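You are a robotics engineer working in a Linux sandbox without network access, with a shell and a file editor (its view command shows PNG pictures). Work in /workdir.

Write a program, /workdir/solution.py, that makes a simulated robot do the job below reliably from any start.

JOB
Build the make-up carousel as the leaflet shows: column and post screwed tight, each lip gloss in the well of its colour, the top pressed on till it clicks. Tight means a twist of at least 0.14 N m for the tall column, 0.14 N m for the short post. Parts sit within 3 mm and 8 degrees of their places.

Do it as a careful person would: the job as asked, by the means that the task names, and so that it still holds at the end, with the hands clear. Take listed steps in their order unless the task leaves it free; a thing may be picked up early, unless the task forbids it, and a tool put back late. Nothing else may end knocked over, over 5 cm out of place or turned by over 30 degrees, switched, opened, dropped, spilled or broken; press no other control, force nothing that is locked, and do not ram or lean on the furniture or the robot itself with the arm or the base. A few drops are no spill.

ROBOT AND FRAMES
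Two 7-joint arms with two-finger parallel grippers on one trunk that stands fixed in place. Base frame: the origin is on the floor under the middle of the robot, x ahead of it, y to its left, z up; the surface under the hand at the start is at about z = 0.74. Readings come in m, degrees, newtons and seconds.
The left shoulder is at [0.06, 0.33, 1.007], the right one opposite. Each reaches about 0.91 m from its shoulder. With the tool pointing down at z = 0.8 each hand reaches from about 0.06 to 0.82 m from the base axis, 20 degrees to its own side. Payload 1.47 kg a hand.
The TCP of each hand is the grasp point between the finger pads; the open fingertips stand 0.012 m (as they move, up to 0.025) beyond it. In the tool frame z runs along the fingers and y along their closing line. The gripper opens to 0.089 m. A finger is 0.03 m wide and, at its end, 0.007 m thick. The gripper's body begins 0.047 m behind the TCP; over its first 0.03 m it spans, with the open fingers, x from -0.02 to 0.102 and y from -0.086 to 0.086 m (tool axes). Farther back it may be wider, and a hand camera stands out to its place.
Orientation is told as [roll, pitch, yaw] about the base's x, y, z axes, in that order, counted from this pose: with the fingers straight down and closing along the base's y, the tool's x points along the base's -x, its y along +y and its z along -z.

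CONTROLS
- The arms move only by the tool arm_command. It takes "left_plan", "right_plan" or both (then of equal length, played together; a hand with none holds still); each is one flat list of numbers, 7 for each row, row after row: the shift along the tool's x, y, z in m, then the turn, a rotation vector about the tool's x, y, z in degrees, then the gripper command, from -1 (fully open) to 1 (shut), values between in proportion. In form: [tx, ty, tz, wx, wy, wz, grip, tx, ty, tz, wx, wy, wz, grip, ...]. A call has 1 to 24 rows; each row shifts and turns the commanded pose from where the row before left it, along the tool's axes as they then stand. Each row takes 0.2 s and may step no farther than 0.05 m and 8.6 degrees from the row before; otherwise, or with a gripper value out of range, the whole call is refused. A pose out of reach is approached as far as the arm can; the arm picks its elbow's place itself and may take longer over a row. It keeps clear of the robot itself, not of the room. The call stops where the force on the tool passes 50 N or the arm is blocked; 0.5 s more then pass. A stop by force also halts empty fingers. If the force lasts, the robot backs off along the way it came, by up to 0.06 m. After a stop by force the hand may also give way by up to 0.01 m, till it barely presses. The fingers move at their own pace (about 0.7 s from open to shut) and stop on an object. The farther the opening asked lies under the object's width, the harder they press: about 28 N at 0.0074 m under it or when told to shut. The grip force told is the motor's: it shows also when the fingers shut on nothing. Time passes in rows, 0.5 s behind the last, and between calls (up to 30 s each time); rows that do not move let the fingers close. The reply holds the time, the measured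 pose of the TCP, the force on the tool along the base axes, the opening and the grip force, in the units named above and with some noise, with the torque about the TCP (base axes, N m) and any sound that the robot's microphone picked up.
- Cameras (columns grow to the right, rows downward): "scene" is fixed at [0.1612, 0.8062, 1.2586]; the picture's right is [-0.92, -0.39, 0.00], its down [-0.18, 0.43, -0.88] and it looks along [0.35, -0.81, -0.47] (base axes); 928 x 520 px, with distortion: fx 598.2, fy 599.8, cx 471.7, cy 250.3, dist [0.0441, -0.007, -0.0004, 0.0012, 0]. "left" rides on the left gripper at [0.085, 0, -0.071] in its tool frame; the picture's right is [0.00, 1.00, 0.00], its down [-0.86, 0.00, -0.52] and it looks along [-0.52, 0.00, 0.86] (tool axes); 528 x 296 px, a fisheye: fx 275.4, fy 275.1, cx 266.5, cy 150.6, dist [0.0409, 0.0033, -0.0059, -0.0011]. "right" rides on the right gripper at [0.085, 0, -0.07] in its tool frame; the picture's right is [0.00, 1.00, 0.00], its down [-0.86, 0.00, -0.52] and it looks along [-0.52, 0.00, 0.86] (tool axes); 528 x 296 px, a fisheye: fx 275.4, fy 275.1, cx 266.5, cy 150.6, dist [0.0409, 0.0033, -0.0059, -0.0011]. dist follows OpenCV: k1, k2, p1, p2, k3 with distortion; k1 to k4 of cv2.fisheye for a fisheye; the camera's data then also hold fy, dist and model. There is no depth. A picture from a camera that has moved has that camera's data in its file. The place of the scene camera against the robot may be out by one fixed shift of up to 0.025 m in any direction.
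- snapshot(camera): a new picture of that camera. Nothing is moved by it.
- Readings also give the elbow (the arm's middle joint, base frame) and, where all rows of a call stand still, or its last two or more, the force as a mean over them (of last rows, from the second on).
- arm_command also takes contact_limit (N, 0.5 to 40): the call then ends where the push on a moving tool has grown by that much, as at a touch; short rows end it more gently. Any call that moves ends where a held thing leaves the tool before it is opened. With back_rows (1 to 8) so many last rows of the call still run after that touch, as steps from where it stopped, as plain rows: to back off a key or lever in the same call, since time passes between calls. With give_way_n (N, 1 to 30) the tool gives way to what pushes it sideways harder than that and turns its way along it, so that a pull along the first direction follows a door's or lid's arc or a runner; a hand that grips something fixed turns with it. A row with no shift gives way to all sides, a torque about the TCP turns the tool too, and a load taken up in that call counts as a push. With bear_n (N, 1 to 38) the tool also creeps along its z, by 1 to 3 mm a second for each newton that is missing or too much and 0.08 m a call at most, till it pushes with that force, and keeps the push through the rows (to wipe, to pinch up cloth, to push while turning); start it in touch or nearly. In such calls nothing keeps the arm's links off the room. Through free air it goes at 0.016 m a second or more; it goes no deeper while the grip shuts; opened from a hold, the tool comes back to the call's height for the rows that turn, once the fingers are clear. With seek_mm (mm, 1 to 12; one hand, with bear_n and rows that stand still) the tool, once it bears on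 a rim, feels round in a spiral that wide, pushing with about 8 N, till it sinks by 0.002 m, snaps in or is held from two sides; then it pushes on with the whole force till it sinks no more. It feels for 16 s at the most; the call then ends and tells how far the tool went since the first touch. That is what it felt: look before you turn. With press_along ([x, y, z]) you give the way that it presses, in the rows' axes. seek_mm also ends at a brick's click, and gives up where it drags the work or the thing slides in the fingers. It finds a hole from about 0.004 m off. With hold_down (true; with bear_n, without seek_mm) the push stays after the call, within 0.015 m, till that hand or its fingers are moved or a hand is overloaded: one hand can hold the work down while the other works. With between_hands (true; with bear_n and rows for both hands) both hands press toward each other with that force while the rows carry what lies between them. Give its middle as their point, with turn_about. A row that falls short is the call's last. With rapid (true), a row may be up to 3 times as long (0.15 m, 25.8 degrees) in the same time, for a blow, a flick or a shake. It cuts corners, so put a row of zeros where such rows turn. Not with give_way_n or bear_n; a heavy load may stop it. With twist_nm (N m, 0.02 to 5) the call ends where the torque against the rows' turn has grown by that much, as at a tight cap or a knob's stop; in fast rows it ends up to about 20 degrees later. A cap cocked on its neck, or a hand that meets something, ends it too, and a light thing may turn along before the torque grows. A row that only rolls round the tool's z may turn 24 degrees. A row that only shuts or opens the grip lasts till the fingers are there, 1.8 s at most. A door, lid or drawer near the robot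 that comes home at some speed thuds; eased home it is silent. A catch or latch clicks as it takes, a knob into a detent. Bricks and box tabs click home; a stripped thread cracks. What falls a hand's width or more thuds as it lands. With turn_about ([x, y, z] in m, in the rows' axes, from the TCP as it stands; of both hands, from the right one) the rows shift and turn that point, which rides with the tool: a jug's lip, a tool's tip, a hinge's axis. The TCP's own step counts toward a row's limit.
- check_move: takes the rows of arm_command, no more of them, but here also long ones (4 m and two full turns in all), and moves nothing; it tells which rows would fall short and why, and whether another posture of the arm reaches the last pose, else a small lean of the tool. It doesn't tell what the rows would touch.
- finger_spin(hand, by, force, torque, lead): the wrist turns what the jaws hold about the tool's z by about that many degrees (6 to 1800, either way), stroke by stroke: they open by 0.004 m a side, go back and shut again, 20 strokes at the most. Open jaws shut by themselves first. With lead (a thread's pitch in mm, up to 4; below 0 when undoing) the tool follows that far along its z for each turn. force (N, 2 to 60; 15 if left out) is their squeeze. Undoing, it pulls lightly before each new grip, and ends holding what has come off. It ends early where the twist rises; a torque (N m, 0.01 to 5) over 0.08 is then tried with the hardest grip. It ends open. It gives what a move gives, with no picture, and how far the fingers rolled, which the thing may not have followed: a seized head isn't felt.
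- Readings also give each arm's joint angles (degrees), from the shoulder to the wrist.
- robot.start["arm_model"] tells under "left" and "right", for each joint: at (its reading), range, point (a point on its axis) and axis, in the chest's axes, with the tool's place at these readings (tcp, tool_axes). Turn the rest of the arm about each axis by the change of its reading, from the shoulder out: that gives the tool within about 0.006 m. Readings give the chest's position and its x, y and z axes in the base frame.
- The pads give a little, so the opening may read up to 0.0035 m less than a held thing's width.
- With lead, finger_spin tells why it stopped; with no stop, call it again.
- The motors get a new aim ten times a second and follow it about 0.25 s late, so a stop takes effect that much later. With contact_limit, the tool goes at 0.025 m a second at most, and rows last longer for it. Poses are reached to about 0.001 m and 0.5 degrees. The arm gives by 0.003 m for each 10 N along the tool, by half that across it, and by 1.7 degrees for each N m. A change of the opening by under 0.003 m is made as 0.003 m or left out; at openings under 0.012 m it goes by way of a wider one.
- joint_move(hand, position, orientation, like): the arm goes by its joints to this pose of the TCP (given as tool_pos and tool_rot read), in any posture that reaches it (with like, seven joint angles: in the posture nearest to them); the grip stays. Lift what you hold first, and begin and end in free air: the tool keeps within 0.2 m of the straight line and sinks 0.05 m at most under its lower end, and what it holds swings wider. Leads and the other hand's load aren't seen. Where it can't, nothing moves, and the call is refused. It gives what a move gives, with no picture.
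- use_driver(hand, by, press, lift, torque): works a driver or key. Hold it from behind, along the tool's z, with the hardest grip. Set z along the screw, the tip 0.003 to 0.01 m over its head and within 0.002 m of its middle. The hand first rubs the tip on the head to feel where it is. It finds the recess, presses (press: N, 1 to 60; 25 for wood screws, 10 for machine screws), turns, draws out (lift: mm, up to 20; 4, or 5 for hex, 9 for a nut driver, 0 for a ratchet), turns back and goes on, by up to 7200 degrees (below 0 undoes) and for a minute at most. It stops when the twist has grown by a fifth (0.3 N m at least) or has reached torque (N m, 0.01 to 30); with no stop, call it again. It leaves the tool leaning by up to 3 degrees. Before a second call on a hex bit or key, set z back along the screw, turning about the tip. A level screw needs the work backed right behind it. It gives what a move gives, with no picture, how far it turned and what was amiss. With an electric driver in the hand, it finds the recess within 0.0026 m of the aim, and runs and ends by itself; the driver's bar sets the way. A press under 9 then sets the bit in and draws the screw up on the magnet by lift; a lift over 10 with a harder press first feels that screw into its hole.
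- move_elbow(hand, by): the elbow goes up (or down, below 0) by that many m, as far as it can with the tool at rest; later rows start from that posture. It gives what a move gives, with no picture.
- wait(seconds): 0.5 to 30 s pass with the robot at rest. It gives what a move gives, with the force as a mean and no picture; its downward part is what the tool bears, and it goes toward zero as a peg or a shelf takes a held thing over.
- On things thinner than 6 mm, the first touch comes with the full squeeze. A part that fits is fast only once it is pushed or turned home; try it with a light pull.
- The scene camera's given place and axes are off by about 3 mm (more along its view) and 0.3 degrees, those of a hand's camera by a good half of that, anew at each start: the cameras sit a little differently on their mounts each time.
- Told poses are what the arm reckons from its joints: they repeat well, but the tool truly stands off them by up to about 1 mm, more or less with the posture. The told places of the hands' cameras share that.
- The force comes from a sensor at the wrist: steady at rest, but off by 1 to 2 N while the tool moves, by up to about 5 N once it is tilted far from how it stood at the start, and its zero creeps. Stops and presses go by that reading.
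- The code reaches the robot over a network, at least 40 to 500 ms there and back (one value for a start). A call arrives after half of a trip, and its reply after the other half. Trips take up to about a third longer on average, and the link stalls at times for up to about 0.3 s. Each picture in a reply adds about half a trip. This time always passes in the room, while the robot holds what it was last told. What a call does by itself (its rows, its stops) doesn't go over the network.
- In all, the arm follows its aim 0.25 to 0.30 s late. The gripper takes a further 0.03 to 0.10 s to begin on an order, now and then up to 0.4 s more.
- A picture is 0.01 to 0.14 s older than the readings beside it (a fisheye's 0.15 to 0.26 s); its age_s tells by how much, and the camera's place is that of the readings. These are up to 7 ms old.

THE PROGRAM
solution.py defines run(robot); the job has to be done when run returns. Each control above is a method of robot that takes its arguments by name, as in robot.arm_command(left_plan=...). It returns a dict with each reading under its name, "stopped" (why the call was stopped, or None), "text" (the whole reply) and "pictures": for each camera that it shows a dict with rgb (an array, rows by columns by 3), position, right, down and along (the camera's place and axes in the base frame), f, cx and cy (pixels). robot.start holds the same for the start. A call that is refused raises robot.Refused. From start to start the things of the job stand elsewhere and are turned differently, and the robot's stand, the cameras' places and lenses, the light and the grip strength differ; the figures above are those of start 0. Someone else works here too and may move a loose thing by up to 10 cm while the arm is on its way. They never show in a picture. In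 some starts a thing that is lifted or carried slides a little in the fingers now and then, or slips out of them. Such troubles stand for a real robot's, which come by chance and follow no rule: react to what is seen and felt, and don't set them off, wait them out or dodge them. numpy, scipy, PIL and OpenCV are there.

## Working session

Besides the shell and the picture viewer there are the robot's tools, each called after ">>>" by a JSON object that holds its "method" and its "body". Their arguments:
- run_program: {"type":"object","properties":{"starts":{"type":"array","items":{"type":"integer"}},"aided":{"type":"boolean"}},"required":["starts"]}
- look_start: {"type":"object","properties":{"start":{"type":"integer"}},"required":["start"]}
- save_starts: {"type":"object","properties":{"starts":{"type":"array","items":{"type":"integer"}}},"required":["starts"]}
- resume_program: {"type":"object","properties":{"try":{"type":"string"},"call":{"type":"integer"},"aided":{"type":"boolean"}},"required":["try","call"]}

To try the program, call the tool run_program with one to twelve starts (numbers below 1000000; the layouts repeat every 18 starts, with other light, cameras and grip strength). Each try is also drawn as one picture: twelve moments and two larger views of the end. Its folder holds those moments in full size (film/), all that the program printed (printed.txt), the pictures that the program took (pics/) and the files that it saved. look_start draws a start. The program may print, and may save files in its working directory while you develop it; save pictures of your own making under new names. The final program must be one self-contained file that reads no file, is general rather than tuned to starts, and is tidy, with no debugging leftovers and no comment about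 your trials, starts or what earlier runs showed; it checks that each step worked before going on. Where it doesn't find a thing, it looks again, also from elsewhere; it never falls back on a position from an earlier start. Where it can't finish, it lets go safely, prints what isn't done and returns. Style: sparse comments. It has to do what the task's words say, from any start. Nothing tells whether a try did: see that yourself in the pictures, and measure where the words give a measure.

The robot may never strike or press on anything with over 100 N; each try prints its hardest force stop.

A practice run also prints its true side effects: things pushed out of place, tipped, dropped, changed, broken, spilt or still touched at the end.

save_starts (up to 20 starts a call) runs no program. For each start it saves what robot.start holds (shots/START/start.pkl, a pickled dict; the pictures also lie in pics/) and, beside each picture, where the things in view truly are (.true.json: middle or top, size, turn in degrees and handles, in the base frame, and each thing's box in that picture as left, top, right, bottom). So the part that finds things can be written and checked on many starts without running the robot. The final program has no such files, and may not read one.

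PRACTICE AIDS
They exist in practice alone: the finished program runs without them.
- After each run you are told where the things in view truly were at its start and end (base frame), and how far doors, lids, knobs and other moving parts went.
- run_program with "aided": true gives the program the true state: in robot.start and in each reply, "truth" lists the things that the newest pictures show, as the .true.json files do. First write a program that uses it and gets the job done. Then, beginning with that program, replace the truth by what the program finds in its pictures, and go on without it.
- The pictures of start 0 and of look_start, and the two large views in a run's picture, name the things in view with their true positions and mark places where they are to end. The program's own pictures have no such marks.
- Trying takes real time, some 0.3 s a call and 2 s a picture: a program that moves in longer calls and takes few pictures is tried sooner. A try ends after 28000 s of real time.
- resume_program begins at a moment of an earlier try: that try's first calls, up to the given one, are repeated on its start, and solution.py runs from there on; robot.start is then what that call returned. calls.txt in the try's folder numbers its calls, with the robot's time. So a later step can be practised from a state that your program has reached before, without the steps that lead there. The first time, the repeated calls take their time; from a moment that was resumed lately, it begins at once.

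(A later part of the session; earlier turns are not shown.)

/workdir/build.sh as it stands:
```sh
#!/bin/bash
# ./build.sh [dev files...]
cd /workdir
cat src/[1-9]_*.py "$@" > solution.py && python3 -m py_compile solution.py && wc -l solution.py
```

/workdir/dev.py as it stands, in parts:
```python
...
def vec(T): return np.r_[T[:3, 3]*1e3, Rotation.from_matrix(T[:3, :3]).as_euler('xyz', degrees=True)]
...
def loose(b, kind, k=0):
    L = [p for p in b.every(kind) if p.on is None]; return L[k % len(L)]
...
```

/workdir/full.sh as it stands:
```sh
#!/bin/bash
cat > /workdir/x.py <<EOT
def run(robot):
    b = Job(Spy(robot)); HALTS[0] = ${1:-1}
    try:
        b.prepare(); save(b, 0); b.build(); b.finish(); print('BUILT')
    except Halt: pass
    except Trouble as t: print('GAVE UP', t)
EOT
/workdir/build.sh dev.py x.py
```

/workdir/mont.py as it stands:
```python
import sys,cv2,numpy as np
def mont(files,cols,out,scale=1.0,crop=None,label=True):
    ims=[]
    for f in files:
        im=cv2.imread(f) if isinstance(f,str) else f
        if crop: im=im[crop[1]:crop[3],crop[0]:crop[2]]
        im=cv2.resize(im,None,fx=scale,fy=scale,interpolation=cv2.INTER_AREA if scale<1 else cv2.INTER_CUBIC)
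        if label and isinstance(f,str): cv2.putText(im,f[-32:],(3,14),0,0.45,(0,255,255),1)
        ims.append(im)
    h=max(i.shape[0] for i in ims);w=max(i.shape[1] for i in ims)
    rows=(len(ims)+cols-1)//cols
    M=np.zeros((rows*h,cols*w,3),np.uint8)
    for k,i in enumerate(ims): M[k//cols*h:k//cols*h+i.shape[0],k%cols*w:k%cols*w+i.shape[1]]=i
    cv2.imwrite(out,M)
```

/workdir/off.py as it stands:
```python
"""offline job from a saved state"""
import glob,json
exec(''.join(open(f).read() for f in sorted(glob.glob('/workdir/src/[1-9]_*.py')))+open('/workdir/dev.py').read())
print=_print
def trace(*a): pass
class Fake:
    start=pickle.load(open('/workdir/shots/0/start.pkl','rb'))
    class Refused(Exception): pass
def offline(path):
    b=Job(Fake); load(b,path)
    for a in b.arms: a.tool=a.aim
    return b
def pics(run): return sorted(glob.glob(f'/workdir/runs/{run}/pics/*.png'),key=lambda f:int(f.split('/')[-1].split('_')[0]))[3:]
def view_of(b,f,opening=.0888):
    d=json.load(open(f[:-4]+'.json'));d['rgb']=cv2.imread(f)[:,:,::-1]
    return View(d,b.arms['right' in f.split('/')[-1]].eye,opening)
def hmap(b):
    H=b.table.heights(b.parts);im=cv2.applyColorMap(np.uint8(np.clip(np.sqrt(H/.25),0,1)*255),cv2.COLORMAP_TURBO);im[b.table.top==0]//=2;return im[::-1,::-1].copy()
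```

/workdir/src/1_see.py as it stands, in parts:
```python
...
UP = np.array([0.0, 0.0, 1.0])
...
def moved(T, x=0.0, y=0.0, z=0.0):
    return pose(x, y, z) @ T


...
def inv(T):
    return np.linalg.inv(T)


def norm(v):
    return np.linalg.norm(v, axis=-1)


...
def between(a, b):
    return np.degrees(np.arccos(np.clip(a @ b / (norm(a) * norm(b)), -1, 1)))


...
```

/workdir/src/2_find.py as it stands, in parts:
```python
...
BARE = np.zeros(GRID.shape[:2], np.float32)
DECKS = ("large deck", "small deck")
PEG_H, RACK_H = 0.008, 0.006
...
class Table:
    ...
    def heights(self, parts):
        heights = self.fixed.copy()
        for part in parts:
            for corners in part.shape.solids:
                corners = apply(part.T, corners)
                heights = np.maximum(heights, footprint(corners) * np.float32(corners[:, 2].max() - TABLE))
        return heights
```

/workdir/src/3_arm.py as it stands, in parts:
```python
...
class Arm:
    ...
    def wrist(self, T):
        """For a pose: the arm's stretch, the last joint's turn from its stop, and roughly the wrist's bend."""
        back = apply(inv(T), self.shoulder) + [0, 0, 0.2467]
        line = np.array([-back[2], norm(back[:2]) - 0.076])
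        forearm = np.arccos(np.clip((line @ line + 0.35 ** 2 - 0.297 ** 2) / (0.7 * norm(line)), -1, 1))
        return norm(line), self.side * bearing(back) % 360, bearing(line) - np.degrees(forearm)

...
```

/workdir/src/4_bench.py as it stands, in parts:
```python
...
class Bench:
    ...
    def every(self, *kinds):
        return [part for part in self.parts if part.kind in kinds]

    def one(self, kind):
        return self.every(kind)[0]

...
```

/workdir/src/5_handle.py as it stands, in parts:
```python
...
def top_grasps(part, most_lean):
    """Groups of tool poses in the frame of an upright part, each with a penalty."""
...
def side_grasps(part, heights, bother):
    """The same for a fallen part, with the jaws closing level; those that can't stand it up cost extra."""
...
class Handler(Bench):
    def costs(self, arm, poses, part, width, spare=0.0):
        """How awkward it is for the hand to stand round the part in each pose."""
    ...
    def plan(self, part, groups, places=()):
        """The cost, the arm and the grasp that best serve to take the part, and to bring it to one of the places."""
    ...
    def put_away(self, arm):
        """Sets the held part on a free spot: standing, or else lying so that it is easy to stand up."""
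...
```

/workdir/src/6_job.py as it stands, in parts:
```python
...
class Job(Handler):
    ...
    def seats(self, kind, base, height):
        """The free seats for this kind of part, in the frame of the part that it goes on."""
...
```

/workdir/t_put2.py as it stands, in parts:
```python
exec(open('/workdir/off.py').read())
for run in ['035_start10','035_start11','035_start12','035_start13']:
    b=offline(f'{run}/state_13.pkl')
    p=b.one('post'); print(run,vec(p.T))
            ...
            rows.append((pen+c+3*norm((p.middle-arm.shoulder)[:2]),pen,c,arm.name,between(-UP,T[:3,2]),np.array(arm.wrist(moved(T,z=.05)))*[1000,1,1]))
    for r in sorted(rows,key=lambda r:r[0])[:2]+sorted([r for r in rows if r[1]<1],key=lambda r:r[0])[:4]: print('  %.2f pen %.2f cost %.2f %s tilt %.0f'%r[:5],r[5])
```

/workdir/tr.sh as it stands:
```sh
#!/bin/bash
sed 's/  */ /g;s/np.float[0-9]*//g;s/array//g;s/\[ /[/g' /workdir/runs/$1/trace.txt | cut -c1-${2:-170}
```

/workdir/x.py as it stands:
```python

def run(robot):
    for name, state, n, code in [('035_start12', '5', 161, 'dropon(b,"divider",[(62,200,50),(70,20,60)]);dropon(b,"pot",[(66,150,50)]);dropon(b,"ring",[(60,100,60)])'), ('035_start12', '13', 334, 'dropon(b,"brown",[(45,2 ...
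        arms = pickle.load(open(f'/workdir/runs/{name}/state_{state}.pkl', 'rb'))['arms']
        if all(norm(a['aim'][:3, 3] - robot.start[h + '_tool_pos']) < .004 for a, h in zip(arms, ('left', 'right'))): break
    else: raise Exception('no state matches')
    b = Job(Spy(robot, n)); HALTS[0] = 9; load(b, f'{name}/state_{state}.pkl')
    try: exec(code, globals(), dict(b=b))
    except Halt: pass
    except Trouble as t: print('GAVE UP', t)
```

```bash
cd /workdir; cat > t_put.py <<'EOT'
exec(open('/workdir/off.py').read())
import time
for run in ['035_start8','035_start10','035_start11','035_start12','035_start13','028_start2','028_start3','028_start5','028_start6','028_start7']:
    try: b=offline(f'{run}/state_13.pkl')
    except Exception as e: print(run,e); continue
    p=b.one('post')
    for bother in (2.5,8,8):
        if p.upright: break
        t=time.time()
        groups=list(side_grasps(p,b.heights(0.0,p),bother))
        cost,arm,G=b.plan(p,groups)
        if arm is None: print(run,'drag'); break
        T=p.T@G
        out=[]
        b.set_down=lambda arm,T: out.append(T)
        arm.held,arm.hold,arm.width,arm.opening=p,inv(G),0.0245,0.0245
        b.put_away(arm)
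        print(run,'cost %.2f'%cost,arm.name,'tilt %.0f'%between(-UP,T[:3,2]),'->',vec(out[0]),'tilt %.0f'%between(-UP,(out[0]@G)[:3,2]),'%.1fs'%(time.time()-t))
        arm.held=None; p.T=out[0]
    if p.upright:
        base=b.one('small deck')
        print('   then',b.plan(p,top_grasps(p,0),[base.T@s for s in b.seats('post',base,29)])[0])
EOT
python3 t_put.py
```

```text
035_start8 cost 2.60 right tilt 38 -> [ 662.5 -412.5  740.     0.     0.  -180. ] tilt 52 0.5s
   then 0.532481053208032
035_start10 cost 4.76 right tilt 0 -> [ 665.  -227.4  752.3   90.    -0.   180. ] tilt 0 0.5s
035_start10 cost 3.04 right tilt 38 -> [ 545.  -262.5  740.     0.     0.  -180. ] tilt 52 0.4s
   then 0.5040546585153026
035_start11 cost 9.45 right tilt 32 -> [ 507.5 -342.6  752.3   90.     0.    -0. ] tilt 32 0.5s
035_start11 cost 1.67 right tilt 52 -> [ 507.5 -375.   740.     0.     0.    -0. ] tilt 38 0.6s
   then 0.5058481788599074
035_start12 cost 4.86 right tilt 0 -> [ 688.7 -263.1  752.3   90.    -0.  -150. ] tilt 0 0.6s
035_start12 cost 2.17 right tilt 38 -> [ 672.5 -235.   740.     0.     0.  -180. ] tilt 52 0.4s
   then 0.5009714650795605
035_start13 cost 5.71 right tilt 16 -> [ 598.7 -411.9  752.3   90.     0.   -30. ] tilt 16 0.6s
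035_start13 cost 1.93 right tilt 52 -> [ 582.5 -440.   740.     0.     0.  -150. ] tilt 38 0.5s
   then 0.5023457627780599
028_start2 cost 4.74 right tilt 0 -> [ 641.3 -518.1  752.3   90.     0.   150. ] tilt 0 0.5s
028_start2 cost 2.18 right tilt 38 -> [ 657.5 -490.   740.     0.     0.   150. ] tilt 52 0.4s
   then 0.5036364002169162
028_start3 cost 5.72 right tilt 16 -> [ 665.  -162.6  752.3   90.    -0.    -0. ] tilt 16 0.5s
028_start3 cost 2.36 right tilt 52 -> [ 665. -195.  740.    0.    0. -180.] tilt 38 0.5s
   then 0.5015165147064313
028_start5 cost 2.08 right tilt 52 -> [ 505.  -582.5  740.     0.     0.   -60. ] tilt 38 0.5s
   then 0.5243997265299666
028_start6 cost 5.20 right tilt 16 -> [ 675.  -220.1  752.3   90.     0.    -0. ] tilt 16 0.5s
028_start6 cost 2.17 right tilt 52 -> [ 625.  -252.5  740.     0.     0.  -150. ] tilt 38 0.4s
   then 0.5016540687116996
028_start7 cost 5.39 right tilt 0 -> [ 667.5 -487.4  752.3   90.     0.   180. ] tilt 0 0.6s
028_start7 cost 2.26 right tilt 52 -> [ 610. -525.  740.    0.    0.   -0.] tilt 38 0.5s
   then 0.5026052008897488
```

```bash
cd /workdir; ./full.sh 6; nproc
```

```text
1717 solution.py
2
```

>>> {"method": "run_program", "body": {"starts": [14,15,16,17,18,19], "aided": true}}

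```text
start 14: the program ran to its end; ended at 1398 s after 617 calls; force stops 0; side effects: none; picture: runs/039_start14/film.png
truly, at the start (base frame, m): carousel foot middle [0.538, -0.136, 0.773], turned -87.0 degrees; bearing ring middle [0.634, 0.083, 0.744], turned -81.0 degrees; bearing ring middle [0.399, -0.225, 0.744], turned 107.0 degrees; divider middle [0.428, 0.23, 0.768], turned -90.0 degrees; brush pot middle [0.637, 0.181, 0.763], turned -102.0 degrees; divider middle [0.461, 0.23, 0.768], turned -90.0 degrees; brush pot middle [0.689, -0.097, 0.763], turned 77.0 degrees; divider middle [0.5, 0.23, 0.768], turned -90.0 degrees; brush pot middle [0.642, 0.302, 0.763], turned 55.0 degrees; divider middle [0.536, 0.23, 0.768], turned -90.0 degrees; brush pot middle [0.782, 0.096, 0.763], turned -52.0 degrees; lip gloss middle [0.4, -0.436, 0.771], turned 52.0 degrees; lip gloss middle [0.66, -0.032, 0.771], turned 141.0 degrees; lip gloss middle [0.416, -0.498, 0.771], turned -90.0 degrees; lip gloss middle [0.655, -0.556, 0.771], turned 164.0 degrees; large deck middle [0.478, 0.076, 0.754], turned -84.0 degrees
truly, at the end (base frame, m): carousel foot middle [0.48, -0.109, 0.773], turned -137.0 degrees; bearing ring middle [0.48, -0.109, 0.865], turned -133.0 degrees; divider middle [0.495, -0.172, 0.791], turned -78.0 degrees; brush pot middle [0.428, -0.076, 0.792], turned -150.0 degrees; divider middle [0.464, -0.047, 0.791], turned 102.0 degrees; brush pot middle [0.532, -0.143, 0.792], turned -61.0 degrees; divider middle [0.543, -0.094, 0.791], turned 12.0 degrees; brush pot middle [0.513, -0.057, 0.792], turned -172.0 degrees; divider middle [0.417, -0.12, 0.791], turned -168.0 degrees; brush pot middle [0.446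, -0.161, 0.792], turned -25.0 degrees; lip gloss middle [0.445, -0.135, 0.904], turned 127.0 degrees; lip gloss middle [0.507, -0.144, 0.904], turned 126.0 degrees; lip gloss middle [0.516, -0.083, 0.904], turned -54.0 degrees; lip gloss middle [0.454, -0.074, 0.904], turned 127.0 degrees; large deck middle [0.48, -0.109, 0.779], turned -78.0 degrees; small deck middle [0.48, -0.109, 0.883], turned -144.0 degrees
Trying again: the column has moved.
Trying again: the column has moved.
Trying again: the column isn't where it should be.
Trying again: the post isn't where it should be.
BUILT

start 15: the program ran to its end; ended at 1350 s after 563 calls; force stops 0; side effects: none; picture: runs/039_start15/film.png
truly, at the start (base frame, m): carousel foot middle [0.693, -0.166, 0.773], turned 175.0 degrees; bearing ring middle [0.556, -0.12, 0.744], turned -136.0 degrees; bearing ring middle [0.631, -0.332, 0.744], turned -43.0 degrees; divider middle [0.478, 0.28, 0.768], turned -90.0 degrees; brush pot middle [0.751, -0.011, 0.763], turned -117.0 degrees; divider middle [0.511, 0.28, 0.768], turned -90.0 degrees; brush pot middle [0.73, 0.309, 0.763], turned 159.0 degrees; divider middle [0.55, 0.28, 0.768], turned -90.0 degrees; brush pot middle [0.705, 0.155, 0.763], turned 40.0 degrees; divider middle [0.586, 0.28, 0.768], turned -90.0 degrees; brush pot middle [0.456, 0.195, 0.763], turned 48.0 degrees; lip gloss middle [0.492, -0.195, 0.771], turned 176.0 degrees; lip gloss middle [0.449, -0.286, 0.771], turned 51.0 degrees; lip gloss middle [0.565, -0.32, 0.771], turned -114.0 degrees; lip gloss middle [0.774, -0.344, 0.771], turned 179.0 degrees; large deck middle [0.54, 0.047, 0.754], turned -96.0 degrees
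truly, at the end (base frame, m): carousel foot middle [0.468, -0.125, 0.773], turned -170.0 degrees; bearing ring middle [0.468, -0.125, 0.865], turned -14.0 degrees; divider middle [0.531, -0.144, 0.791], turned -15.0 degrees; brush pot middle [0.5, -0.179, 0.792], turned 32.0 degrees; divider middle [0.487, -0.064, 0.791], turned 75.0 degrees; brush pot middle [0.415, -0.156, 0.792], turned 97.0 degrees; divider middle [0.405, -0.111, 0.791], turned 165.0 degrees; brush pot middle [0.522, -0.093, 0.792], turned -153.0 degrees; divider middle [0.45, -0.187, 0.791], turned -105.0 degrees; brush pot middle [0.437, -0.072, 0.792], turned 35.0 degrees; lip gloss middle [0.425, -0.134, 0.904], turned -168.0 degrees; lip gloss middle [0.478, -0.168, 0.904], turned 12.0 degrees; lip gloss middle [0.512, -0.116, 0.904], turned -78.0 degrees; lip gloss middle [0.459, -0.082, 0.904], turned -78.0 degrees; large deck middle [0.468, -0.125, 0.779], turned -105.0 degrees; small deck middle [0.468, -0.125, 0.883], turned -168.0 degrees
BUILT

start 16: the program ran to its end; ended at 1234 s after 568 calls; force stops 0; side effects: none; picture: runs/039_start16/film.png
truly, at the start (base frame, m): carousel foot middle [0.578, -0.13, 0.773], turned 0.0 degrees; bearing ring middle [0.708, -0.164, 0.744], turned 145.0 degrees; bearing ring middle [0.449, -0.151, 0.744], turned 118.0 degrees; divider middle [0.478, 0.28, 0.768], turned -90.0 degrees; brush pot middle [0.726, -0.234, 0.763], turned -138.0 degrees; divider middle [0.511, 0.28, 0.768], turned -90.0 degrees; brush pot middle [0.712, 0.176, 0.763], turned 128.0 degrees; divider middle [0.55, 0.28, 0.768], turned -90.0 degrees; brush pot middle [0.687, 0.264, 0.763], turned -64.0 degrees; divider middle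 [0.586, 0.28, 0.768], turned -90.0 degrees; brush pot middle [0.788, 0.297, 0.763], turned 61.0 degrees; lip gloss middle [0.703, -0.348, 0.771], turned -13.0 degrees; lip gloss middle [0.424, -0.369, 0.771], turned -57.0 degrees; lip gloss middle [0.502, -0.536, 0.771], turned -54.0 degrees; lip gloss middle [0.561, -0.014, 0.771], turned -62.0 degrees; large deck middle [0.536, 0.119, 0.754], turned -84.0 degrees
truly, at the end (base frame, m): carousel foot middle [0.462, -0.114, 0.773], turned 20.0 degrees; bearing ring middle [0.461, -0.114, 0.865], turned -178.0 degrees; divider middle [0.415, -0.07, 0.791], turned 139.0 degrees; brush pot middle [0.465, -0.175, 0.792], turned 45.0 degrees; divider middle [0.512, -0.155, 0.791], turned -41.0 degrees; brush pot middle [0.524, -0.109, 0.792], turned 42.0 degrees; divider middle [0.506, -0.066, 0.791], turned 49.0 degrees; brush pot middle [0.458, -0.052, 0.792], turned -179.0 degrees; divider middle [0.418, -0.16, 0.791], turned -131.0 degrees; brush pot middle [0.4, -0.117, 0.792], turned 36.0 degrees; lip gloss middle [0.418, -0.119, 0.904], turned 8.0 degrees; lip gloss middle [0.467, -0.157, 0.904], turned 97.0 degrees; lip gloss middle [0.506, -0.108, 0.904], turned 7.0 degrees; lip gloss middle [0.456, -0.07, 0.904], turned 8.0 degrees; large deck middle [0.462, -0.114, 0.779], turned -131.0 degrees; small deck middle [0.462, -0.114, 0.883], turned -173.0 degrees
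BUILT

start 17: the program ran to its end; ended at 1318 s after 561 calls; force stops 0; side effects: none; picture: runs/039_start17/film.png
truly, at the start (base frame, m): carousel foot middle [0.51, -0.1, 0.773], turned -90.0 degrees; bearing ring middle [0.662, -0.054, 0.744], turned -10.0 degrees; bearing ring middle [0.37, -0.057, 0.744], turned 0.0 degrees; divider middle [0.378, 0.28, 0.768], turned -90.0 degrees; brush pot middle [0.685, 0.119, 0.763], turned 93.0 degrees; divider middle [0.411, 0.28, 0.768], turned -90.0 degrees; brush pot middle [0.664, 0.033, 0.763], turned 58.0 degrees; divider middle [0.45, 0.28, 0.768], turned -90.0 degrees; brush pot middle [0.433, 0.368, 0.763], turned -129.0 degrees; divider middle [0.486, 0.28, 0.768], turned -90.0 degrees; brush pot middle [0.556, 0.269, 0.763], turned 170.0 degrees; lip gloss middle [0.361, -0.428, 0.771], turned 19.0 degrees; lip gloss middle [0.635, -0.238, 0.771], turned 112.0 degrees; lip gloss middle [0.65, -0.426, 0.771], turned -3.0 degrees; lip gloss middle [0.698, -0.141, 0.771], turned 107.0 degrees; large deck middle [0.481, 0.086, 0.754], turned -92.0 degrees
truly, at the end (base frame, m): carousel foot middle [0.504, -0.097, 0.773], turned -135.0 degrees; bearing ring middle [0.505, -0.097, 0.865], turned 16.0 degrees; divider middle [0.551, -0.141, 0.791], turned -44.0 degrees; brush pot middle [0.503, -0.035, 0.792], turned -86.0 degrees; divider middle [0.457, -0.142, 0.791], turned -134.0 degrees; brush pot middle [0.566, -0.097, 0.792], turned -105.0 degrees; divider middle [0.548, -0.05, 0.791], turned 46.0 degrees; brush pot middle [0.442, -0.098, 0.792], turned 125.0 degrees; divider middle [0.459, -0.051, 0.791], turned -44.0 degrees; brush pot middle [0.505, -0.16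, 0.792], turned 170.0 degrees; lip gloss middle [0.481, -0.134, 0.904], turned 57.0 degrees; lip gloss middle [0.542, -0.121, 0.904], turned 57.0 degrees; lip gloss middle [0.468, -0.073, 0.904], turned 147.0 degrees; large deck middle [0.504, -0.097, 0.779], turned -134.0 degrees; small deck middle [0.505, -0.097, 0.883], turned -123.0 degrees; tall column middle [0.504, -0.097, 0.852], turned -57.0 degrees
BUILT

start 18: the program ran to its end; ended at 1051 s after 475 calls; force stops 0; side effects: none; picture: runs/039_start18/film.png
truly, at the start (base frame, m): carousel foot middle [0.654, -0.098, 0.773], turned 70.0 degrees; bearing ring middle [0.729, 0.044, 0.744], turned 96.0 degrees; bearing ring middle [0.515, -0.083, 0.744], turned 84.0 degrees; divider middle [0.428, 0.28, 0.768], turned -90.0 degrees; brush pot middle [0.696, 0.21, 0.763], turned 48.0 degrees; divider middle [0.461, 0.28, 0.768], turned -90.0 degrees; brush pot middle [0.637, 0.05, 0.763], turned -124.0 degrees; divider middle [0.5, 0.28, 0.768], turned -90.0 degrees; brush pot middle [0.58, 0.331, 0.763], turned -92.0 degrees; divider middle [0.536, 0.28, 0.768], turned -90.0 degrees; brush pot middle [0.455, 0.426, 0.763], turned -126.0 degrees; lip gloss middle [0.574, -0.476, 0.771], turned -118.0 degrees; lip gloss middle [0.538, -0.555, 0.771], turned -88.0 degrees; lip gloss middle [0.827, -0.445, 0.771], turned 4.0 degrees; lip gloss middle [0.43, -0.131, 0.771], turned 28.0 degrees; large deck middle [0.48, 0.12, 0.754], turned -80.0 degrees
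truly, at the end (base frame, m): bearing ring middle [0.387, 0.018, 0.744], turned 159.0 degrees; brush pot middle [0.58, 0.331, 0.763], turned -92.0 degrees; brush pot middle [0.467, 0.516, 0.763], turned -123.0 degrees; lip gloss middle [0.574, -0.476, 0.771], turned -118.0 degrees; lip gloss middle [0.538, -0.555, 0.771], turned -88.0 degrees; lip gloss middle [0.827, -0.445, 0.771], turned 4.0 degrees; lip gloss middle [0.43, -0.131, 0.771], turned 28.0 degrees; large deck middle [0.573, -0.081, 0.779], turned 113.0 degrees; small deck middle [0.456, -0.275, 0.754], turned 33.0 degrees; short post middle [0.426, -0.065, 0.753], turned 156.0 degrees; carousel top middle [0.676, -0.276, 0.761], turned -125.0 degrees
Trying again: the ring slipped out of the fingers.
Trying again: the large deck slipped out of the fingers.
Trying again: the left arm didn't get there.
Trying again: the divider isn't where it should be.
Trying again: the divider isn't where it should be.
Trying again: the divider isn't where it should be.
Trying again: the pot isn't where it should be.

start 19: the program ran to its end; ended at 1336 s after 628 calls; force stops 0; side effects: none; picture: runs/039_start19/film.png
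truly, at the start (base frame, m): carousel foot middle [0.672, 0.0, 0.773], turned -92.0 degrees; bearing ring middle [0.547, -0.054, 0.744], turned 147.0 degrees; bearing ring middle [0.499, -0.118, 0.744], turned 48.0 degrees; divider middle [0.527, 0.38, 0.768], turned -90.0 degrees; brush pot middle [0.732, 0.122, 0.763], turned -73.0 degrees; divider middle [0.561, 0.38, 0.768], turned -90.0 degrees; brush pot middle [0.811, 0.016, 0.763], turned -42.0 degrees; divider middle [0.599, 0.38, 0.768], turned -90.0 degrees; brush pot middle [0.724, 0.4, 0.763], turned 85.0 degrees; divider middle [0.635, 0.38, 0.768], turned -90.0 degrees; brush pot middle [0.832, 0.234, 0.763], turned -117.0 degrees; lip gloss middle [0.5, -0.362, 0.771], turned 67.0 degrees; lip gloss middle [0.698, 0.245, 0.771], turned -35.0 degrees; lip gloss middle [0.483, -0.216, 0.771], turned 44.0 degrees; lip gloss middle [0.816, -0.234, 0.771], turned 43.0 degrees; large deck middle [0.569, 0.188, 0.754], turned -1.0 degrees
truly, at the end (base frame, m): carousel foot middle [0.579, 0.001, 0.773], turned -138.0 degrees; divider middle [0.624, 0.047, 0.791], turned 44.0 degrees; brush pot middle [0.641, -0.001, 0.792], turned 121.0 degrees; divider middle [0.533, 0.046, 0.791], turned 134.0 degrees; brush pot middle [0.577, -0.062, 0.792], turned -73.0 degrees; brush pot middle [0.517, 0.002, 0.792], turned 38.0 degrees; divider middle [0.531, -0.042, 0.791], turned -136.0 degrees; brush pot middle [0.58, 0.063, 0.792], turned 109.0 degrees; lip gloss middle [0.599, -0.038, 0.904], turned 26.0 degrees; lip gloss middle [0.618, 0.021, 0.904], turned -152.0 degrees; lip gloss middle [0.558, 0.04, 0.904], turned 27.0 degrees; lip gloss middle [0.54, -0.019, 0.904], turned 27.0 degrees; large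 deck middle [0.579, 0.001, 0.779], turned -46.0 degrees; small deck middle [0.579, 0.001, 0.883], turned -63.0 degrees; tall column middle [0.579, 0.001, 0.852], turned -72.0 degrees; short post middle [0.579, 0.001, 0.931], turned -76.0 degrees
BUILT
```

```bash
cd /workdir; ./tr.sh 039_start18 190 | grep -v ' try \| spin '
```

```text
1 cal right 0.86 [2.9 0.8 -1.4 0.1 0.3 0.1]
2 cal left 0.90 [-0.5 1. 4.2 -0. -0. -0. ]
3 site [570. -77.5] 3.1
4 unwind right [2.2 -6.1 -10.5 101.6 -1.2 84.4 -53.1]
5 sight ring 1.00 [0.1 4.4 0. -0. -0. 0. ]
6 took right 0.0337 [-0.2 -0.2 -0.4] [515.8 -83.6 764.8 -179.8 -0.1 104.8]
7 slip 0.0 0.0337 stopped in row 14 (right hand): the held thing left the tool; the commanded pose is now the measured one [386. 2.7 804.2 -179.9 0. -180. ]
Trying again: the ring slipped out of the fingers.
SAVED trouble7 + 48
8 sight post 0.84 [1.4 3.9 0. -0. 0. -1.4]
9 spot ring [(0.99, ([387.5, 18.6, 740. , 0. , 0. , -0. ]))]
10 site [570. -80.] 2.1
11 sight foot 0.87 [1. 4.5 0. -0. 0. 0. ]
12 took right 0.0152 [-1.9 -0.5 0.6] [654. -97.3 788.7 -179.9 -0.2 89.8]
13 down True [1.5 -0.6 -0.1 0.1 0.2 -0.2] [-0.2 0. -6.1] [570. -80. 740. 0. 0. 30.]
14 sight foot 0.84 [1.6 -0.4 0. -0. -0. 0. ]
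SAVED 0 + 75
15 unwind left [-9.3 -6.1 0.2 101.8 0.1 84.3 -54.1]
16 sight ring 1.00 [1.2 5. 0. 0. 0. -0. ]
17 took left 0.0337 [0.5 -0.4 0.9] [731.3 42.3 766.9 -179.9 -8. -30.2]
18 down True [0.8 -0.7 0.1 0.1 -0.1 0. ] [0.4 -0.2 0.4] [640. 130. 740. 0. 0. -60.]
19 sight ring 0.96 [1.2 -0.5 0. 0. -0. 0. ]
20 took left 0.0337 [0.4 0. -0.3] [641.2 129.4 765. -179.9 0. -105.2]
21 gauge ring 0.96 -1.8 true [-0.2 -0.2 -0.3] 0.0337
22 sight foot 0.84 [0.7 0.5 0. 0. -0. -0. ]
24 home -0.2 F[0. -0.4 0.2] HIT
25 sight ring 0.76 [0.7 -0.1 0. 0. -0. -0. ]
SAVED 1 + 114
26 sight large deck 0.90 [0.3 -0.1 0. -0. -0. 0. ]
27 took left 0.0281 [0.2 -0.2 -0.4] [480.8 120. 774.1 179.8 0.1 -169.8]
28 slip 0.0 0.0281 stopped in row 2 (left hand): the held thing left the tool; the commanded pose is now the measured one [481.2 120.7 825.1 179.9 0.1 -169.8]
Trying again: the large deck slipped out of the fingers.
SAVED trouble28 + 121
29 spot large deck [(0.95, ([481.1, 120.3, 740. , 0. , -0. , 9.9]))]
30 sight large deck 0.90 [-0.4 0.3 -0. 0. -0. -0. ]
31 took left 0.0281 [0.2 0. -0.3] [480.5 120.9 773.8 179.8 0.1 70. ]
32 blocked out of reach [595.7 -142.7 873.5 180. 0. 39.5] [632.6 -224. 869.8 180. 0.1 30. ]
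33 unwind left [-18.4 -6.1 8.7 101.7 1. 84.4 -54.7]
34 blocked out of reach [609.2 -116.8 908.5 179.9 0. 17.2] [632.6 -224. 869.8 180. 0.1 30. ]
35 unwind left [-13.4 -6. 4.1 101.8 0.4 84.4 -54.3]
36 blocked out of reach [609. -116.8 907.7 179.9 -0.2 17. ] [632.6 -224. 869.8 180. 0.1 30. ]
37 unwind left [-11.2 -6. 1.9 101.7 0.3 84.5 -54.1]
Trying again: the left arm didn't get there.
SAVED trouble37 + 151
38 down True [-0.5 0.4 6.6 0.3 0.2 0.3] [0. -0.3 -1.6] [470. 132.5 740. 0. 0. -120. ]
39 sight large deck 0.89 [-0.1 0.8 0. 0. -0. 0. ]
40 took left 0.0281 [-0.5 0.3 0.1] [470.2 133.4 773.2 180. 0. -89.9]
41 gauge large deck 0.78 -0.3 true [0.9 -0. -0.4] 0.0281
42 sight foot 0.70 [0.9 -0.2 0. -0. -0. -0. ]
47 home 0.3 F[0. -0.1 0.3] HIT
48 sight large deck 0.86 [-0.8 -0.3 0. -0. -0. 0.2]
SAVED 2 + 186
49 sight column 0.69 [-1.6 4.2 -0. -0. -0. -0. ]
50 took right 0.0248 [0.2 -0.4 -0.7] [514.6 -425. 819.6 179.9 -0.1 60.4]
51 gauge column 0.71 -2.5 0.0248
52 sight large deck 0.96 [-1.4 -0.5 -0. 0. -0. 0.4]
54 thread 4.5 F[-1.7 -2.4 -1.8] HIT
57 sight column 0.81 [-0.2 -0.6 -0. 0. 0. -0. ]
SAVED 3 + 215
58 sight divider 0.69 [-1.1 2.9 -0. -0. 3. -0.5]
59 took left 0.0026 [0.6 0. 0.4] [428.2 271.8 789.8 177. 0. -90.4]
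60 gauge divider 0.96 -0.7 true [1. -0.2 0.7] 0.0026
61 sight large deck 0.86 [0.8 -0.2 0. 0. -0. -8.8]
63 home -0.1 F[-0.4 -0.3 1.6] HIT
64 sight divider 0.43 [2. -1.2 -0.2 0.4 0.2 0.1]
SAVED 4 + 244
65 sight divider 0.56 [-0.9 2.1 0. 0. -4.6 -0.4]
66 took left 0.0026 [0.2 -0.1 0.2] [459.3 269.3 788.5 -175.4 0.3 -90.4]
67 gauge divider 1.00 -1.6 true [-0.4 -0.2 0. ] 0.0026
68 sight large deck 0.84 [-0.3 0.2 0. 0. -0. 0.9]
70 home -0.7 F[0.6 0.3 1.2] HIT
71 sight divider 0.46 [0.9 -2.6 -0.2 -0.7 1.8 -0.2]
SAVED 5 + 269
72 sight divider 0.60 [-1.1 0.4 -0. 0. 2.9 0.5]
73 took right 0.0026 [-1.5 -0.3 -0.8] [500. 279.4 791.2 -177. -24. 89.5]
74 gauge divider 0.65 -1.1 true [0. 0.3 0.5] 0.0026
75 sight large deck 0.89 [-0.5 -0.9 -0. 0. -0. -0.3]
77 home 0.3 F[0. -0.7 0.2] HIT
78 sight divider 0.92 [-3.2 -8.3 0.2 -3.7 9.1 0.7]
79 sight divider 0.69 [2.5 -0.3 0. 0.4 -1. 1.2]
SAVED 6 + 301
80 sight divider 0.70 [-1. 2.3 0. -0. 2.8 -0.5]
81 took left 0.0026 [0. 0.2 -0.1] [536.5 270.4 790.1 176.7 -0.2 -90.2]
82 down True [0.6 0.1 -0.1 -0.2 -0.1 -0.3] [0.7 -0.1 0.6] [502.5 185. 740. 0. 0. 60. ]
83 sight divider 0.47 [-0.9 -2. 0.1 -3.6 -6.4 -0.5]
84 nogrip 0.0000
85 nopick False [-0.4 -0.5 1.1 0.1 0.1 0.1]
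Trying again: the divider isn't where it should be.
SAVED trouble85 + 330
86 spot divider [(0.89, ([466.1, 206.5, 741.5, 90. , 0. , 59.8]))]
87 sight divider 0.78 [-3.1 1.3 -0. 0. 0. -0.1]
88 took left 0.0545 [0.8 -0.5 3. ] [493.5 189.2 768.2 179.6 38.2 -30.3]
89 down True [0.4 0. -3.2 -0.1 0.1 -0.2] [1.4 -0.2 0.5] [482.5 190. 740. 0. 0. -0. ]
90 sight divider 0.48 [0.9 3.2 0.1 -7. 0. 0.6]
91 nogrip 0.0000
92 nopick False [0.2 0.2 -0.8 -0.1 0.1 0.1]
Trying again: the divider isn't where it should be.
SAVED trouble92 + 367
93 spot divider [(0.91, ([482.9, 192.4, 741.5, 90. , -0. , 179.9]))]
94 sight divider 0.73 [-0.2 -4. -0. -0. 0. -0.5]
95 took left 0.0545 [1.4 0.2 0.6] [483.1 224.3 767.2 179.9 38.1 89. ]
96 down True [-0.2 0.1 -2.7 0. 0.1 -0.2] [0.3 -0.7 0. ] [482.5 190. 740. 0. 0. 150. ]
97 sight divider 0.48 [-0.8 -3.1 0. 5.4 -3.1 -0.6]
98 nogrip 0.0000
99 nopick False [-0.6 0.4 -0.3 -0.1 -0. 0. ]
Trying again: the divider isn't where it should be.
SAVED trouble99 + 404
100 spot divider [(0.88, ([460.2, 151.8, 741.5, 90. , -0. , 149.9]))]
101 sight divider 1.00 [-0. -0.1 -0. -0. 0. -0.1]
102 took left 0.0545 [1.6 0.6 3.6] [480.8 186.4 765.7 -179.9 -52. -120.4]
103 down True [-0.1 -0.3 0.7 0.1 -0. 0.3] [0.1 -0.7 -0.1] [470. 170. 740. 0. 0. 150.]
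104 sight divider 0.86 [0.5 -0.8 -0.1 0.1 -0. 0.7]
105 took right 0.0026 [-0.3 -0.4 -0.6] [462.1 174.3 783.1 -179.9 -0.1 150.6]
106 gauge divider 1.00 -0.9 true [0.9 0.7 -0.4] 0.0026
107 sight large deck 0.70 [0.5 0.3 -0. -0. 0. 1.3]
112 home -0.7 F[-0.6 -0.6 0.5] HIT
113 sight divider 0.39 [-1.3 -0.4 -0. 1.4 0.6 -0.2]
SAVED 7 + 469
114 sight pot 0.00 [-3. 4.5 46. 180. 0. 0. ]
Trying again: the pot isn't where it should be.
SAVED trouble114 + 475
```

```bash
cd /workdir; ./tr.sh 039_start14 190 | grep -v ' try \| spin ' | grep -B4 -A6 'Trying'
```

```text
22 sight large deck 0.87 [-0.5 -0. -0. -0. -0. 0. ]
SAVED 2 + 104
23 unwind right [2.9 -6.4 -11. 102.2 -1.4 84. -53. ]
24 sight column 0.36 [-9.3 -11.2 -0. -0. -0. -0. ]
Trying again: the column has moved.
SAVED trouble24 + 110
25 sight column 0.28 [12.8 -10.7 0. 0. 0. 0. ]
Trying again: the column has moved.
SAVED trouble25 + 112
26 sight column 0.22 [-1.8 -14.6 0. 0. 0. -0. ]
Trying again: the column isn't where it should be.
SAVED trouble26 + 114
27 sight orange lip gloss 0.62 [2. -0.2 -0. -0. 0. -1.6]
28 sight post 0.78 [2.3 0. -0. 0. -0. 0.5]
29 spot column [(0.72, ([514.6, -475. , 748. , -0. , -0. , 0. ]))]
30 sight column 0.73 [0.3 0.1 -0. -0. -0. 0. ]
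31 took right 0.0249 [0.2 -0.2 0.5] [515.2 -474.7 818.6 -180. 0.1 -164.9]
--
120 home -0.3 F[-0.6 -0.6 0.8] HIT
121 sight small deck 0.65 [-0.5 -0.6 -0. 0. 0. -0. ]
SAVED 13 + 432
122 drag [474.5 -528.3 788.6 180. 0. -30. ] [474.1 -577.9 782.5 -179.8 0.1 -30. ] [-0.4 -0.5 0. ] None
Trying again: the post isn't where it should be.
SAVED trouble122 + 436
123 sight orange lip gloss 0.76 [0.2 0.6 -0. 0. 0. 0.6]
124 spot post [(0.68, ([495.5, -529.3, 752.3, 90. , 0. , -42.1])), (0.72, ([495.2, -529.2, 754.8, -101.4, 58.4, 128.5]))]
125 sight post 0.86 [0.1 0.1 -0. -0. 0. -0.1]
126 took right 0.0243 [-0.1 -0.2 0.1] [486.6 -539.9 773.6 -179.8 -0.1 -132.2]
127 down True [0.1 0.9 -0.2 -0.1 -0.4 -0.3] [-0.5 -0.3 0.6] [491.2 -551.9 752.3 -90. 58.9 150. ]
```

```bash
cd /workdir; cat > t5.py <<'EOT'
exec(open('/workdir/off.py').read())
for s in range(14,20):
    b=offline(f'039_start{s}/state_0.pkl'); p=b.one('column'); print(s,vec(p.T),p.score, 'site',b.site*1e3)
EOT
python3 t5.py; python3 -c "
from mont import *
import glob
f=sorted(glob.glob('runs/039_start14/o02[4-6]_*.png'))+sorted(glob.glob('runs/039_start14/o030_*.png'))
mont(f,2,'v/a.png',.6)"; ls runs/039_start14/pics | head -20
```

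```text
14 [ 512.6 -475.4  748.    -0.    -0.    -0. ] 0.7436571268100861 site [ 480. -110.]
15 [ 565.2 -428.2  748.    -0.    -0.    -0. ] 0.648015125613214 site [ 470. -125.]
16 [ 562.4 -424.9  748.    -0.     0.     0. ] 0.5969682971390307 site [ 462.5 -115. ]
17 [ 462.7 -427.2  748.    -0.    -0.     0. ] 0.6665448805625178 site [505.  -97.5]
18 [ 516.2 -429.3  748.    -0.     0.    -0. ] 0.7057372372144639 site [570. -80.]
19 [ 613.7 -327.1  748.    -0.    -0.    -0. ] 0.6918062879961988 site [577.5   0. ]
000_left.json
000_left.png
000_right.json
000_right.png
000_scene.json
000_scene.png
008_left.json
008_left.png
010_left.json
010_left.png
013_left.json
013_left.png
015_left.json
015_left.png
019_right.json
019_right.png
022_right.json
022_right.png
024_right.json
024_right.png
```

View /workdir/v/a.png

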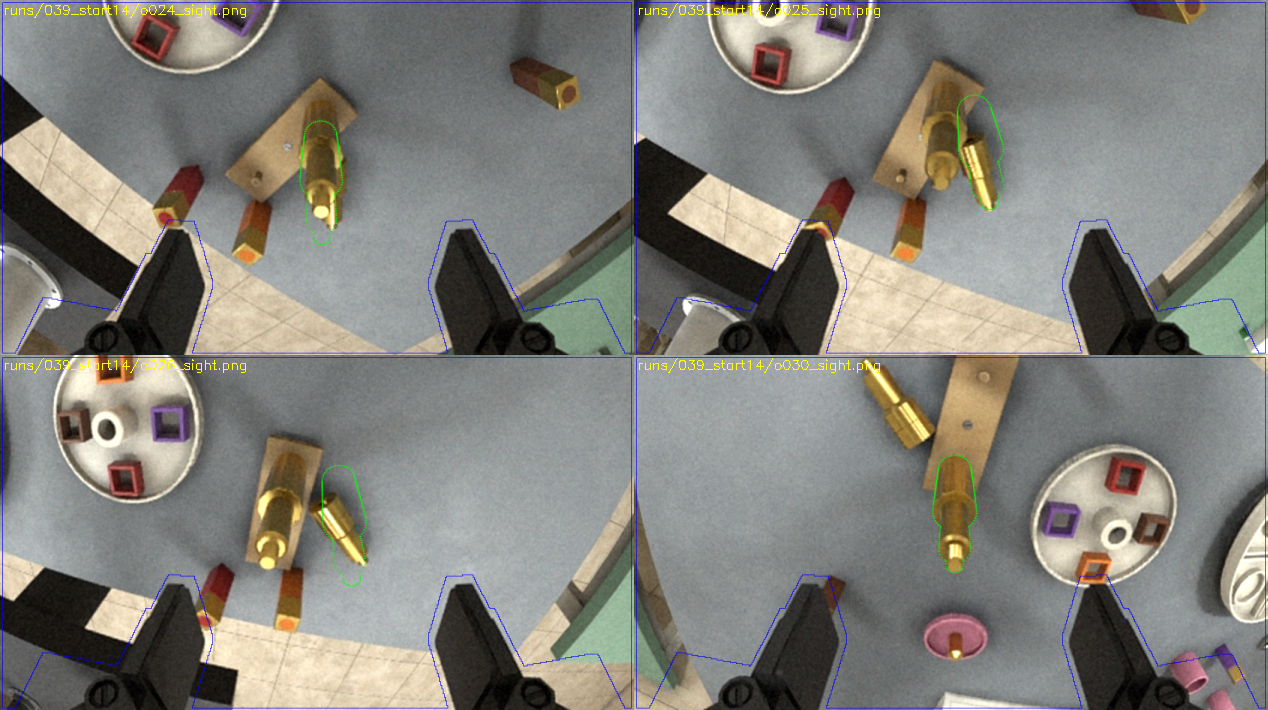

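```bash
cd /workdir; cat > t6.py <<'EOT'
exec(open('/workdir/off.py').read())
from scipy.optimize import linear_sum_assignment as lsa
for run in [f'035_start{s}' for s in range(8,14)]+[f'039_start{s}' for s in range(14,20)]+[f'028_start{s}' for s in (2,3,5,6,7)]:
    b=offline(f'{run}/state_3.pkl'); base=b.one('large deck')
    seats=b.seats('divider',base,3.6); loose=b.every('divider'); t=time.time()
    C=np.array([[min(20,b.plan(p,top_grasps(p,24),[base.T@s])[0]) for s in seats] for p in loose])
    i,j=lsa(C)
    print(run,'site',base.T[:2,3]*1e3,'reach',[round(norm(base.T[:2,3]-a.shoulder[:2]),3) for a in b.arms],'assigned',C[i,j],'col max',C.max(0),'%.1fs'%(time.time()-t))
EOT
python3 t6.py
```

```text
035_start8 site [488.2 -89.9] reach [np.float64(0.6), np.float64(0.491)] assigned [1.3 1.3 1.2 2.1] col max [1.3 1.3 2.1 1.2] 0.3s
035_start9 site [ 441.3 -132.8] reach [np.float64(0.6), np.float64(0.429)] assigned [1.2 1.2 1.3 1.3] col max [1.3 1.5 1.2 1.2] 0.3s
035_start10 site [509.7 -67.9] reach [np.float64(0.6), np.float64(0.521)] assigned [1.2 1.4 1.3 1.9] col max [1.3 2.9 1.2 1.4] 0.3s
035_start11 site [518.1  58.6] reach [np.float64(0.532), np.float64(0.601)] assigned [2.  1.3 1.2 1.3] col max [1.3 1.3 2.  1.2] 0.2s
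035_start12 site [464.2  46.4] reach [np.float64(0.494), np.float64(0.552)] assigned [1.3 1.2 2.7 1.2] col max [1.3 1.3 2.7 1.2] 0.2s
035_start13 site [542.5 -70.8] reach [np.float64(0.627), np.float64(0.548)] assigned [1.2 1.3 1.8 1.6] col max [3.6 1.6 2.4 1.6] 0.3s
039_start14 site [ 479.6 -110.3] reach [np.float64(0.608), np.float64(0.474)] assigned [1.3 1.2 1.3 1.3] col max [1.3 1.3 1.2 1.4] 0.3s
039_start15 site [ 468.4 -124.2] reach [np.float64(0.611), np.float64(0.457)] assigned [1.2 1.2 1.4 1.3] col max [1.4 1.3 1.2 1.2] 0.2s
039_start16 site [ 462.8 -115.1] reach [np.float64(0.6), np.float64(0.457)] assigned [1.2 1.3 1.3 1.9] col max [1.3 1.3 1.9 1.2] 0.2s
039_start17 site [503.8 -97.3] reach [np.float64(0.616), np.float64(0.501)] assigned [1.2 1.3 1.8 1.5] col max [1.7 1.5 3.  2. ] 0.3s
039_start18 site [571.8 -80.6] reach [np.float64(0.656), np.float64(0.569)] assigned [1.2 1.7 1.6 1.9] col max [1.2 4.1 1.6 1.7] 0.3s
039_start19 site [577.8   0.2] reach [np.float64(0.614), np.float64(0.614)] assigned [1.2 2.9 1.7 1.3] col max [1.7 1.3 2.9 1.2] 0.3s
028_start2 site [526.1 -75.2] reach [np.float64(0.618), np.float64(0.531)] assigned [1.3 1.2 1.7 2. ] col max [1.7 1.3 2.9 1.2] 0.3s
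028_start3 site [ 468.2 -110.5] reach [np.float64(0.601), np.float64(0.464)] assigned [1.3 1.3 1.9 1.2] col max [1.3 1.3 1.9 1.2] 0.2s
028_start5 site [ 469.9 -117.2] reach [np.float64(0.607), np.float64(0.462)] assigned [1.2 1.3 1.4 1.7] col max [1.4 1.3 1.9 1.2] 0.3s
028_start6 site [579.3  -0.1] reach [np.float64(0.615), np.float64(0.615)] assigned [1.2 1.3 2.9 1.7] col max [1.7 1.3 2.9 1.2] 0.3s
028_start7 site [490.9 -86.6] reach [np.float64(0.599), np.float64(0.495)] assigned [1.3 1.3 1.2 1.2] col max [1.3 1.3 1.2 1.2] 0.2s
```

```bash
cd /workdir; cat > t6.py <<'EOT'
exec(open('/workdir/off.py').read())
for st in (3,4,5,6):
    b=offline(f'039_start18/state_{st}.pkl'); base=b.one('large deck')
    seats=b.seats('divider',base,3.6); loose=[p for p in b.every('divider') if not p.on]
    print(st,[vec(base.T@s)[[0,1,5]] for s in seats]); print([vec(p.T)[[0,1,3]] for p in loose])
    for p in loose: print('  ',[ (lambda r:(round(r[0],1),r[1] and r[1].name))(b.plan(p,top_grasps(p,24),[base.T@s])) for s in seats])
p=loose[0]
for arm in b.arms:
  for pen,gs in top_grasps(p,24):
    P=[base.T@seats[0]@G for G in gs]
    print(arm.name,pen,b.costs(arm,[p.T@G for G in gs],p,.003),b.costs(arm,P,p,.003,.008),[np.array(arm.wrist(moved(T,z=.05)))*[1e3,1,1] for T in P])
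EOT
python3 t6.py | sed 's/np.float64//g;s/array//g'
```

```text
3 [([ 516.6, -113. , -149.6]), ([ 604.2, -135.8,  -59.6]), ([627. , -48.2,  30.4]), ([539.4, -25.4, 120.4])]
[([535.9, 278.6,  -0. ]), ([499.9, 278.5,  -0. ]), ([463.9, 278.5,  -0. ]), ([427.9, 278.4,  -0. ])]
   [((1.2), 'left'), ((4.1), 'right'), ((1.6), 'left'), ((1.7), 'left')]
   [((1.2), 'left'), ((3.6), 'right'), ((1.6), 'left'), ((1.7), 'left')]
   [((1.2), 'left'), ((3.6), 'right'), ((1.6), 'left'), ((1.7), 'left')]
   [((1.2), 'left'), ((1.9), 'right'), ((1.6), 'left'), ((1.7), 'left')]
4 [([ 596.2, -140.3,  -68.4]), ([632.1, -57.2,  21.6]), ([549. , -21.3, 111.6])]
[([535.9, 278.6,  -0. ]), ([499.9, 278.5,  -0. ]), ([463.9, 278.5,  -0. ])]
   [((4.0), 'right'), (inf, None), ((1.4), 'left')]
   [((3.5), 'right'), (inf, None), ((1.4), 'left')]
   [((3.5), 'right'), (inf, None), ((1.4), 'left')]
5 [([ 596.8, -139.7,  -67.5]), ([631.4, -56.1,  22.5])]
[([535.9, 278.6,  -0. ]), ([499.9, 278.5,  -0. ])]
   [((4.0), 'right'), (inf, None)]
   [((3.5), 'right'), (inf, None)]
6 [([631. , -57.3,  22.2])]
[([535.9, 278.6,  -0. ])]
   [(inf, None)]
left 0.0 [0.  0.3] [inf inf] [([616.9,  57.1,  83.3]), ([627.8, 235.7,  86.4])]
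left 1.0 [inf inf] [inf inf] [([596.1,  59. ,  73.8]), ([650. , 234.4, 103.9])]
left 1.0 [0.  0.3] [inf inf] [([638.9,  55.7,  95.8]), ([606.6, 237.6,  76. ])]
left 2.0 [inf inf] [inf inf] [([577.1,  61.6,  65.7]), ([672.7, 233.6, 108.5])]
left 2.0 [0.  0.3] [inf inf] [([661.7,  54.9, 108.8]), ([586.8, 240.1,  67.5])]
left 3.0 [inf inf] [inf inf] [([560.2,  64.8,  58.6]), ([695.6, 233.3, 113. ])]
left 3.0 [0.  0.3] [inf inf] [([684.8,  54.6, 113.4]), ([569. , 243.2,  60.1])]
right 0.0 [inf inf] [inf 0.8] [([556.2,   3.4,  72.5]), ([575.8, 183.3,  75.3])]
right 1.0 [inf inf] [inf 0.4] [([517.4,   3.5,  58.2]), ([614.6, 183.2,  91.4])]
right 1.0 [inf inf] [inf inf] [([595.7,   3.3,  87.6]), ([537.3, 183.4,  60.8])]
right 2.0 [inf inf] [inf inf] [([480.4,   3.8,  44.1]), ([653.1, 183.1, 115.6])]
right 2.0 [inf inf] [inf inf] [([635.1,   3.2, 106.3]), ([500.1, 183.7,  46.7])]
right 3.0 [inf inf] [inf inf] [([446.4,   4.2,  30. ]), ([690.5, 183.2, 122.7])]
right 3.0 [inf 0.7] [inf inf] [([673.8,   3.3, 123.6]), ([465.3, 184. ,  32.7])]
```

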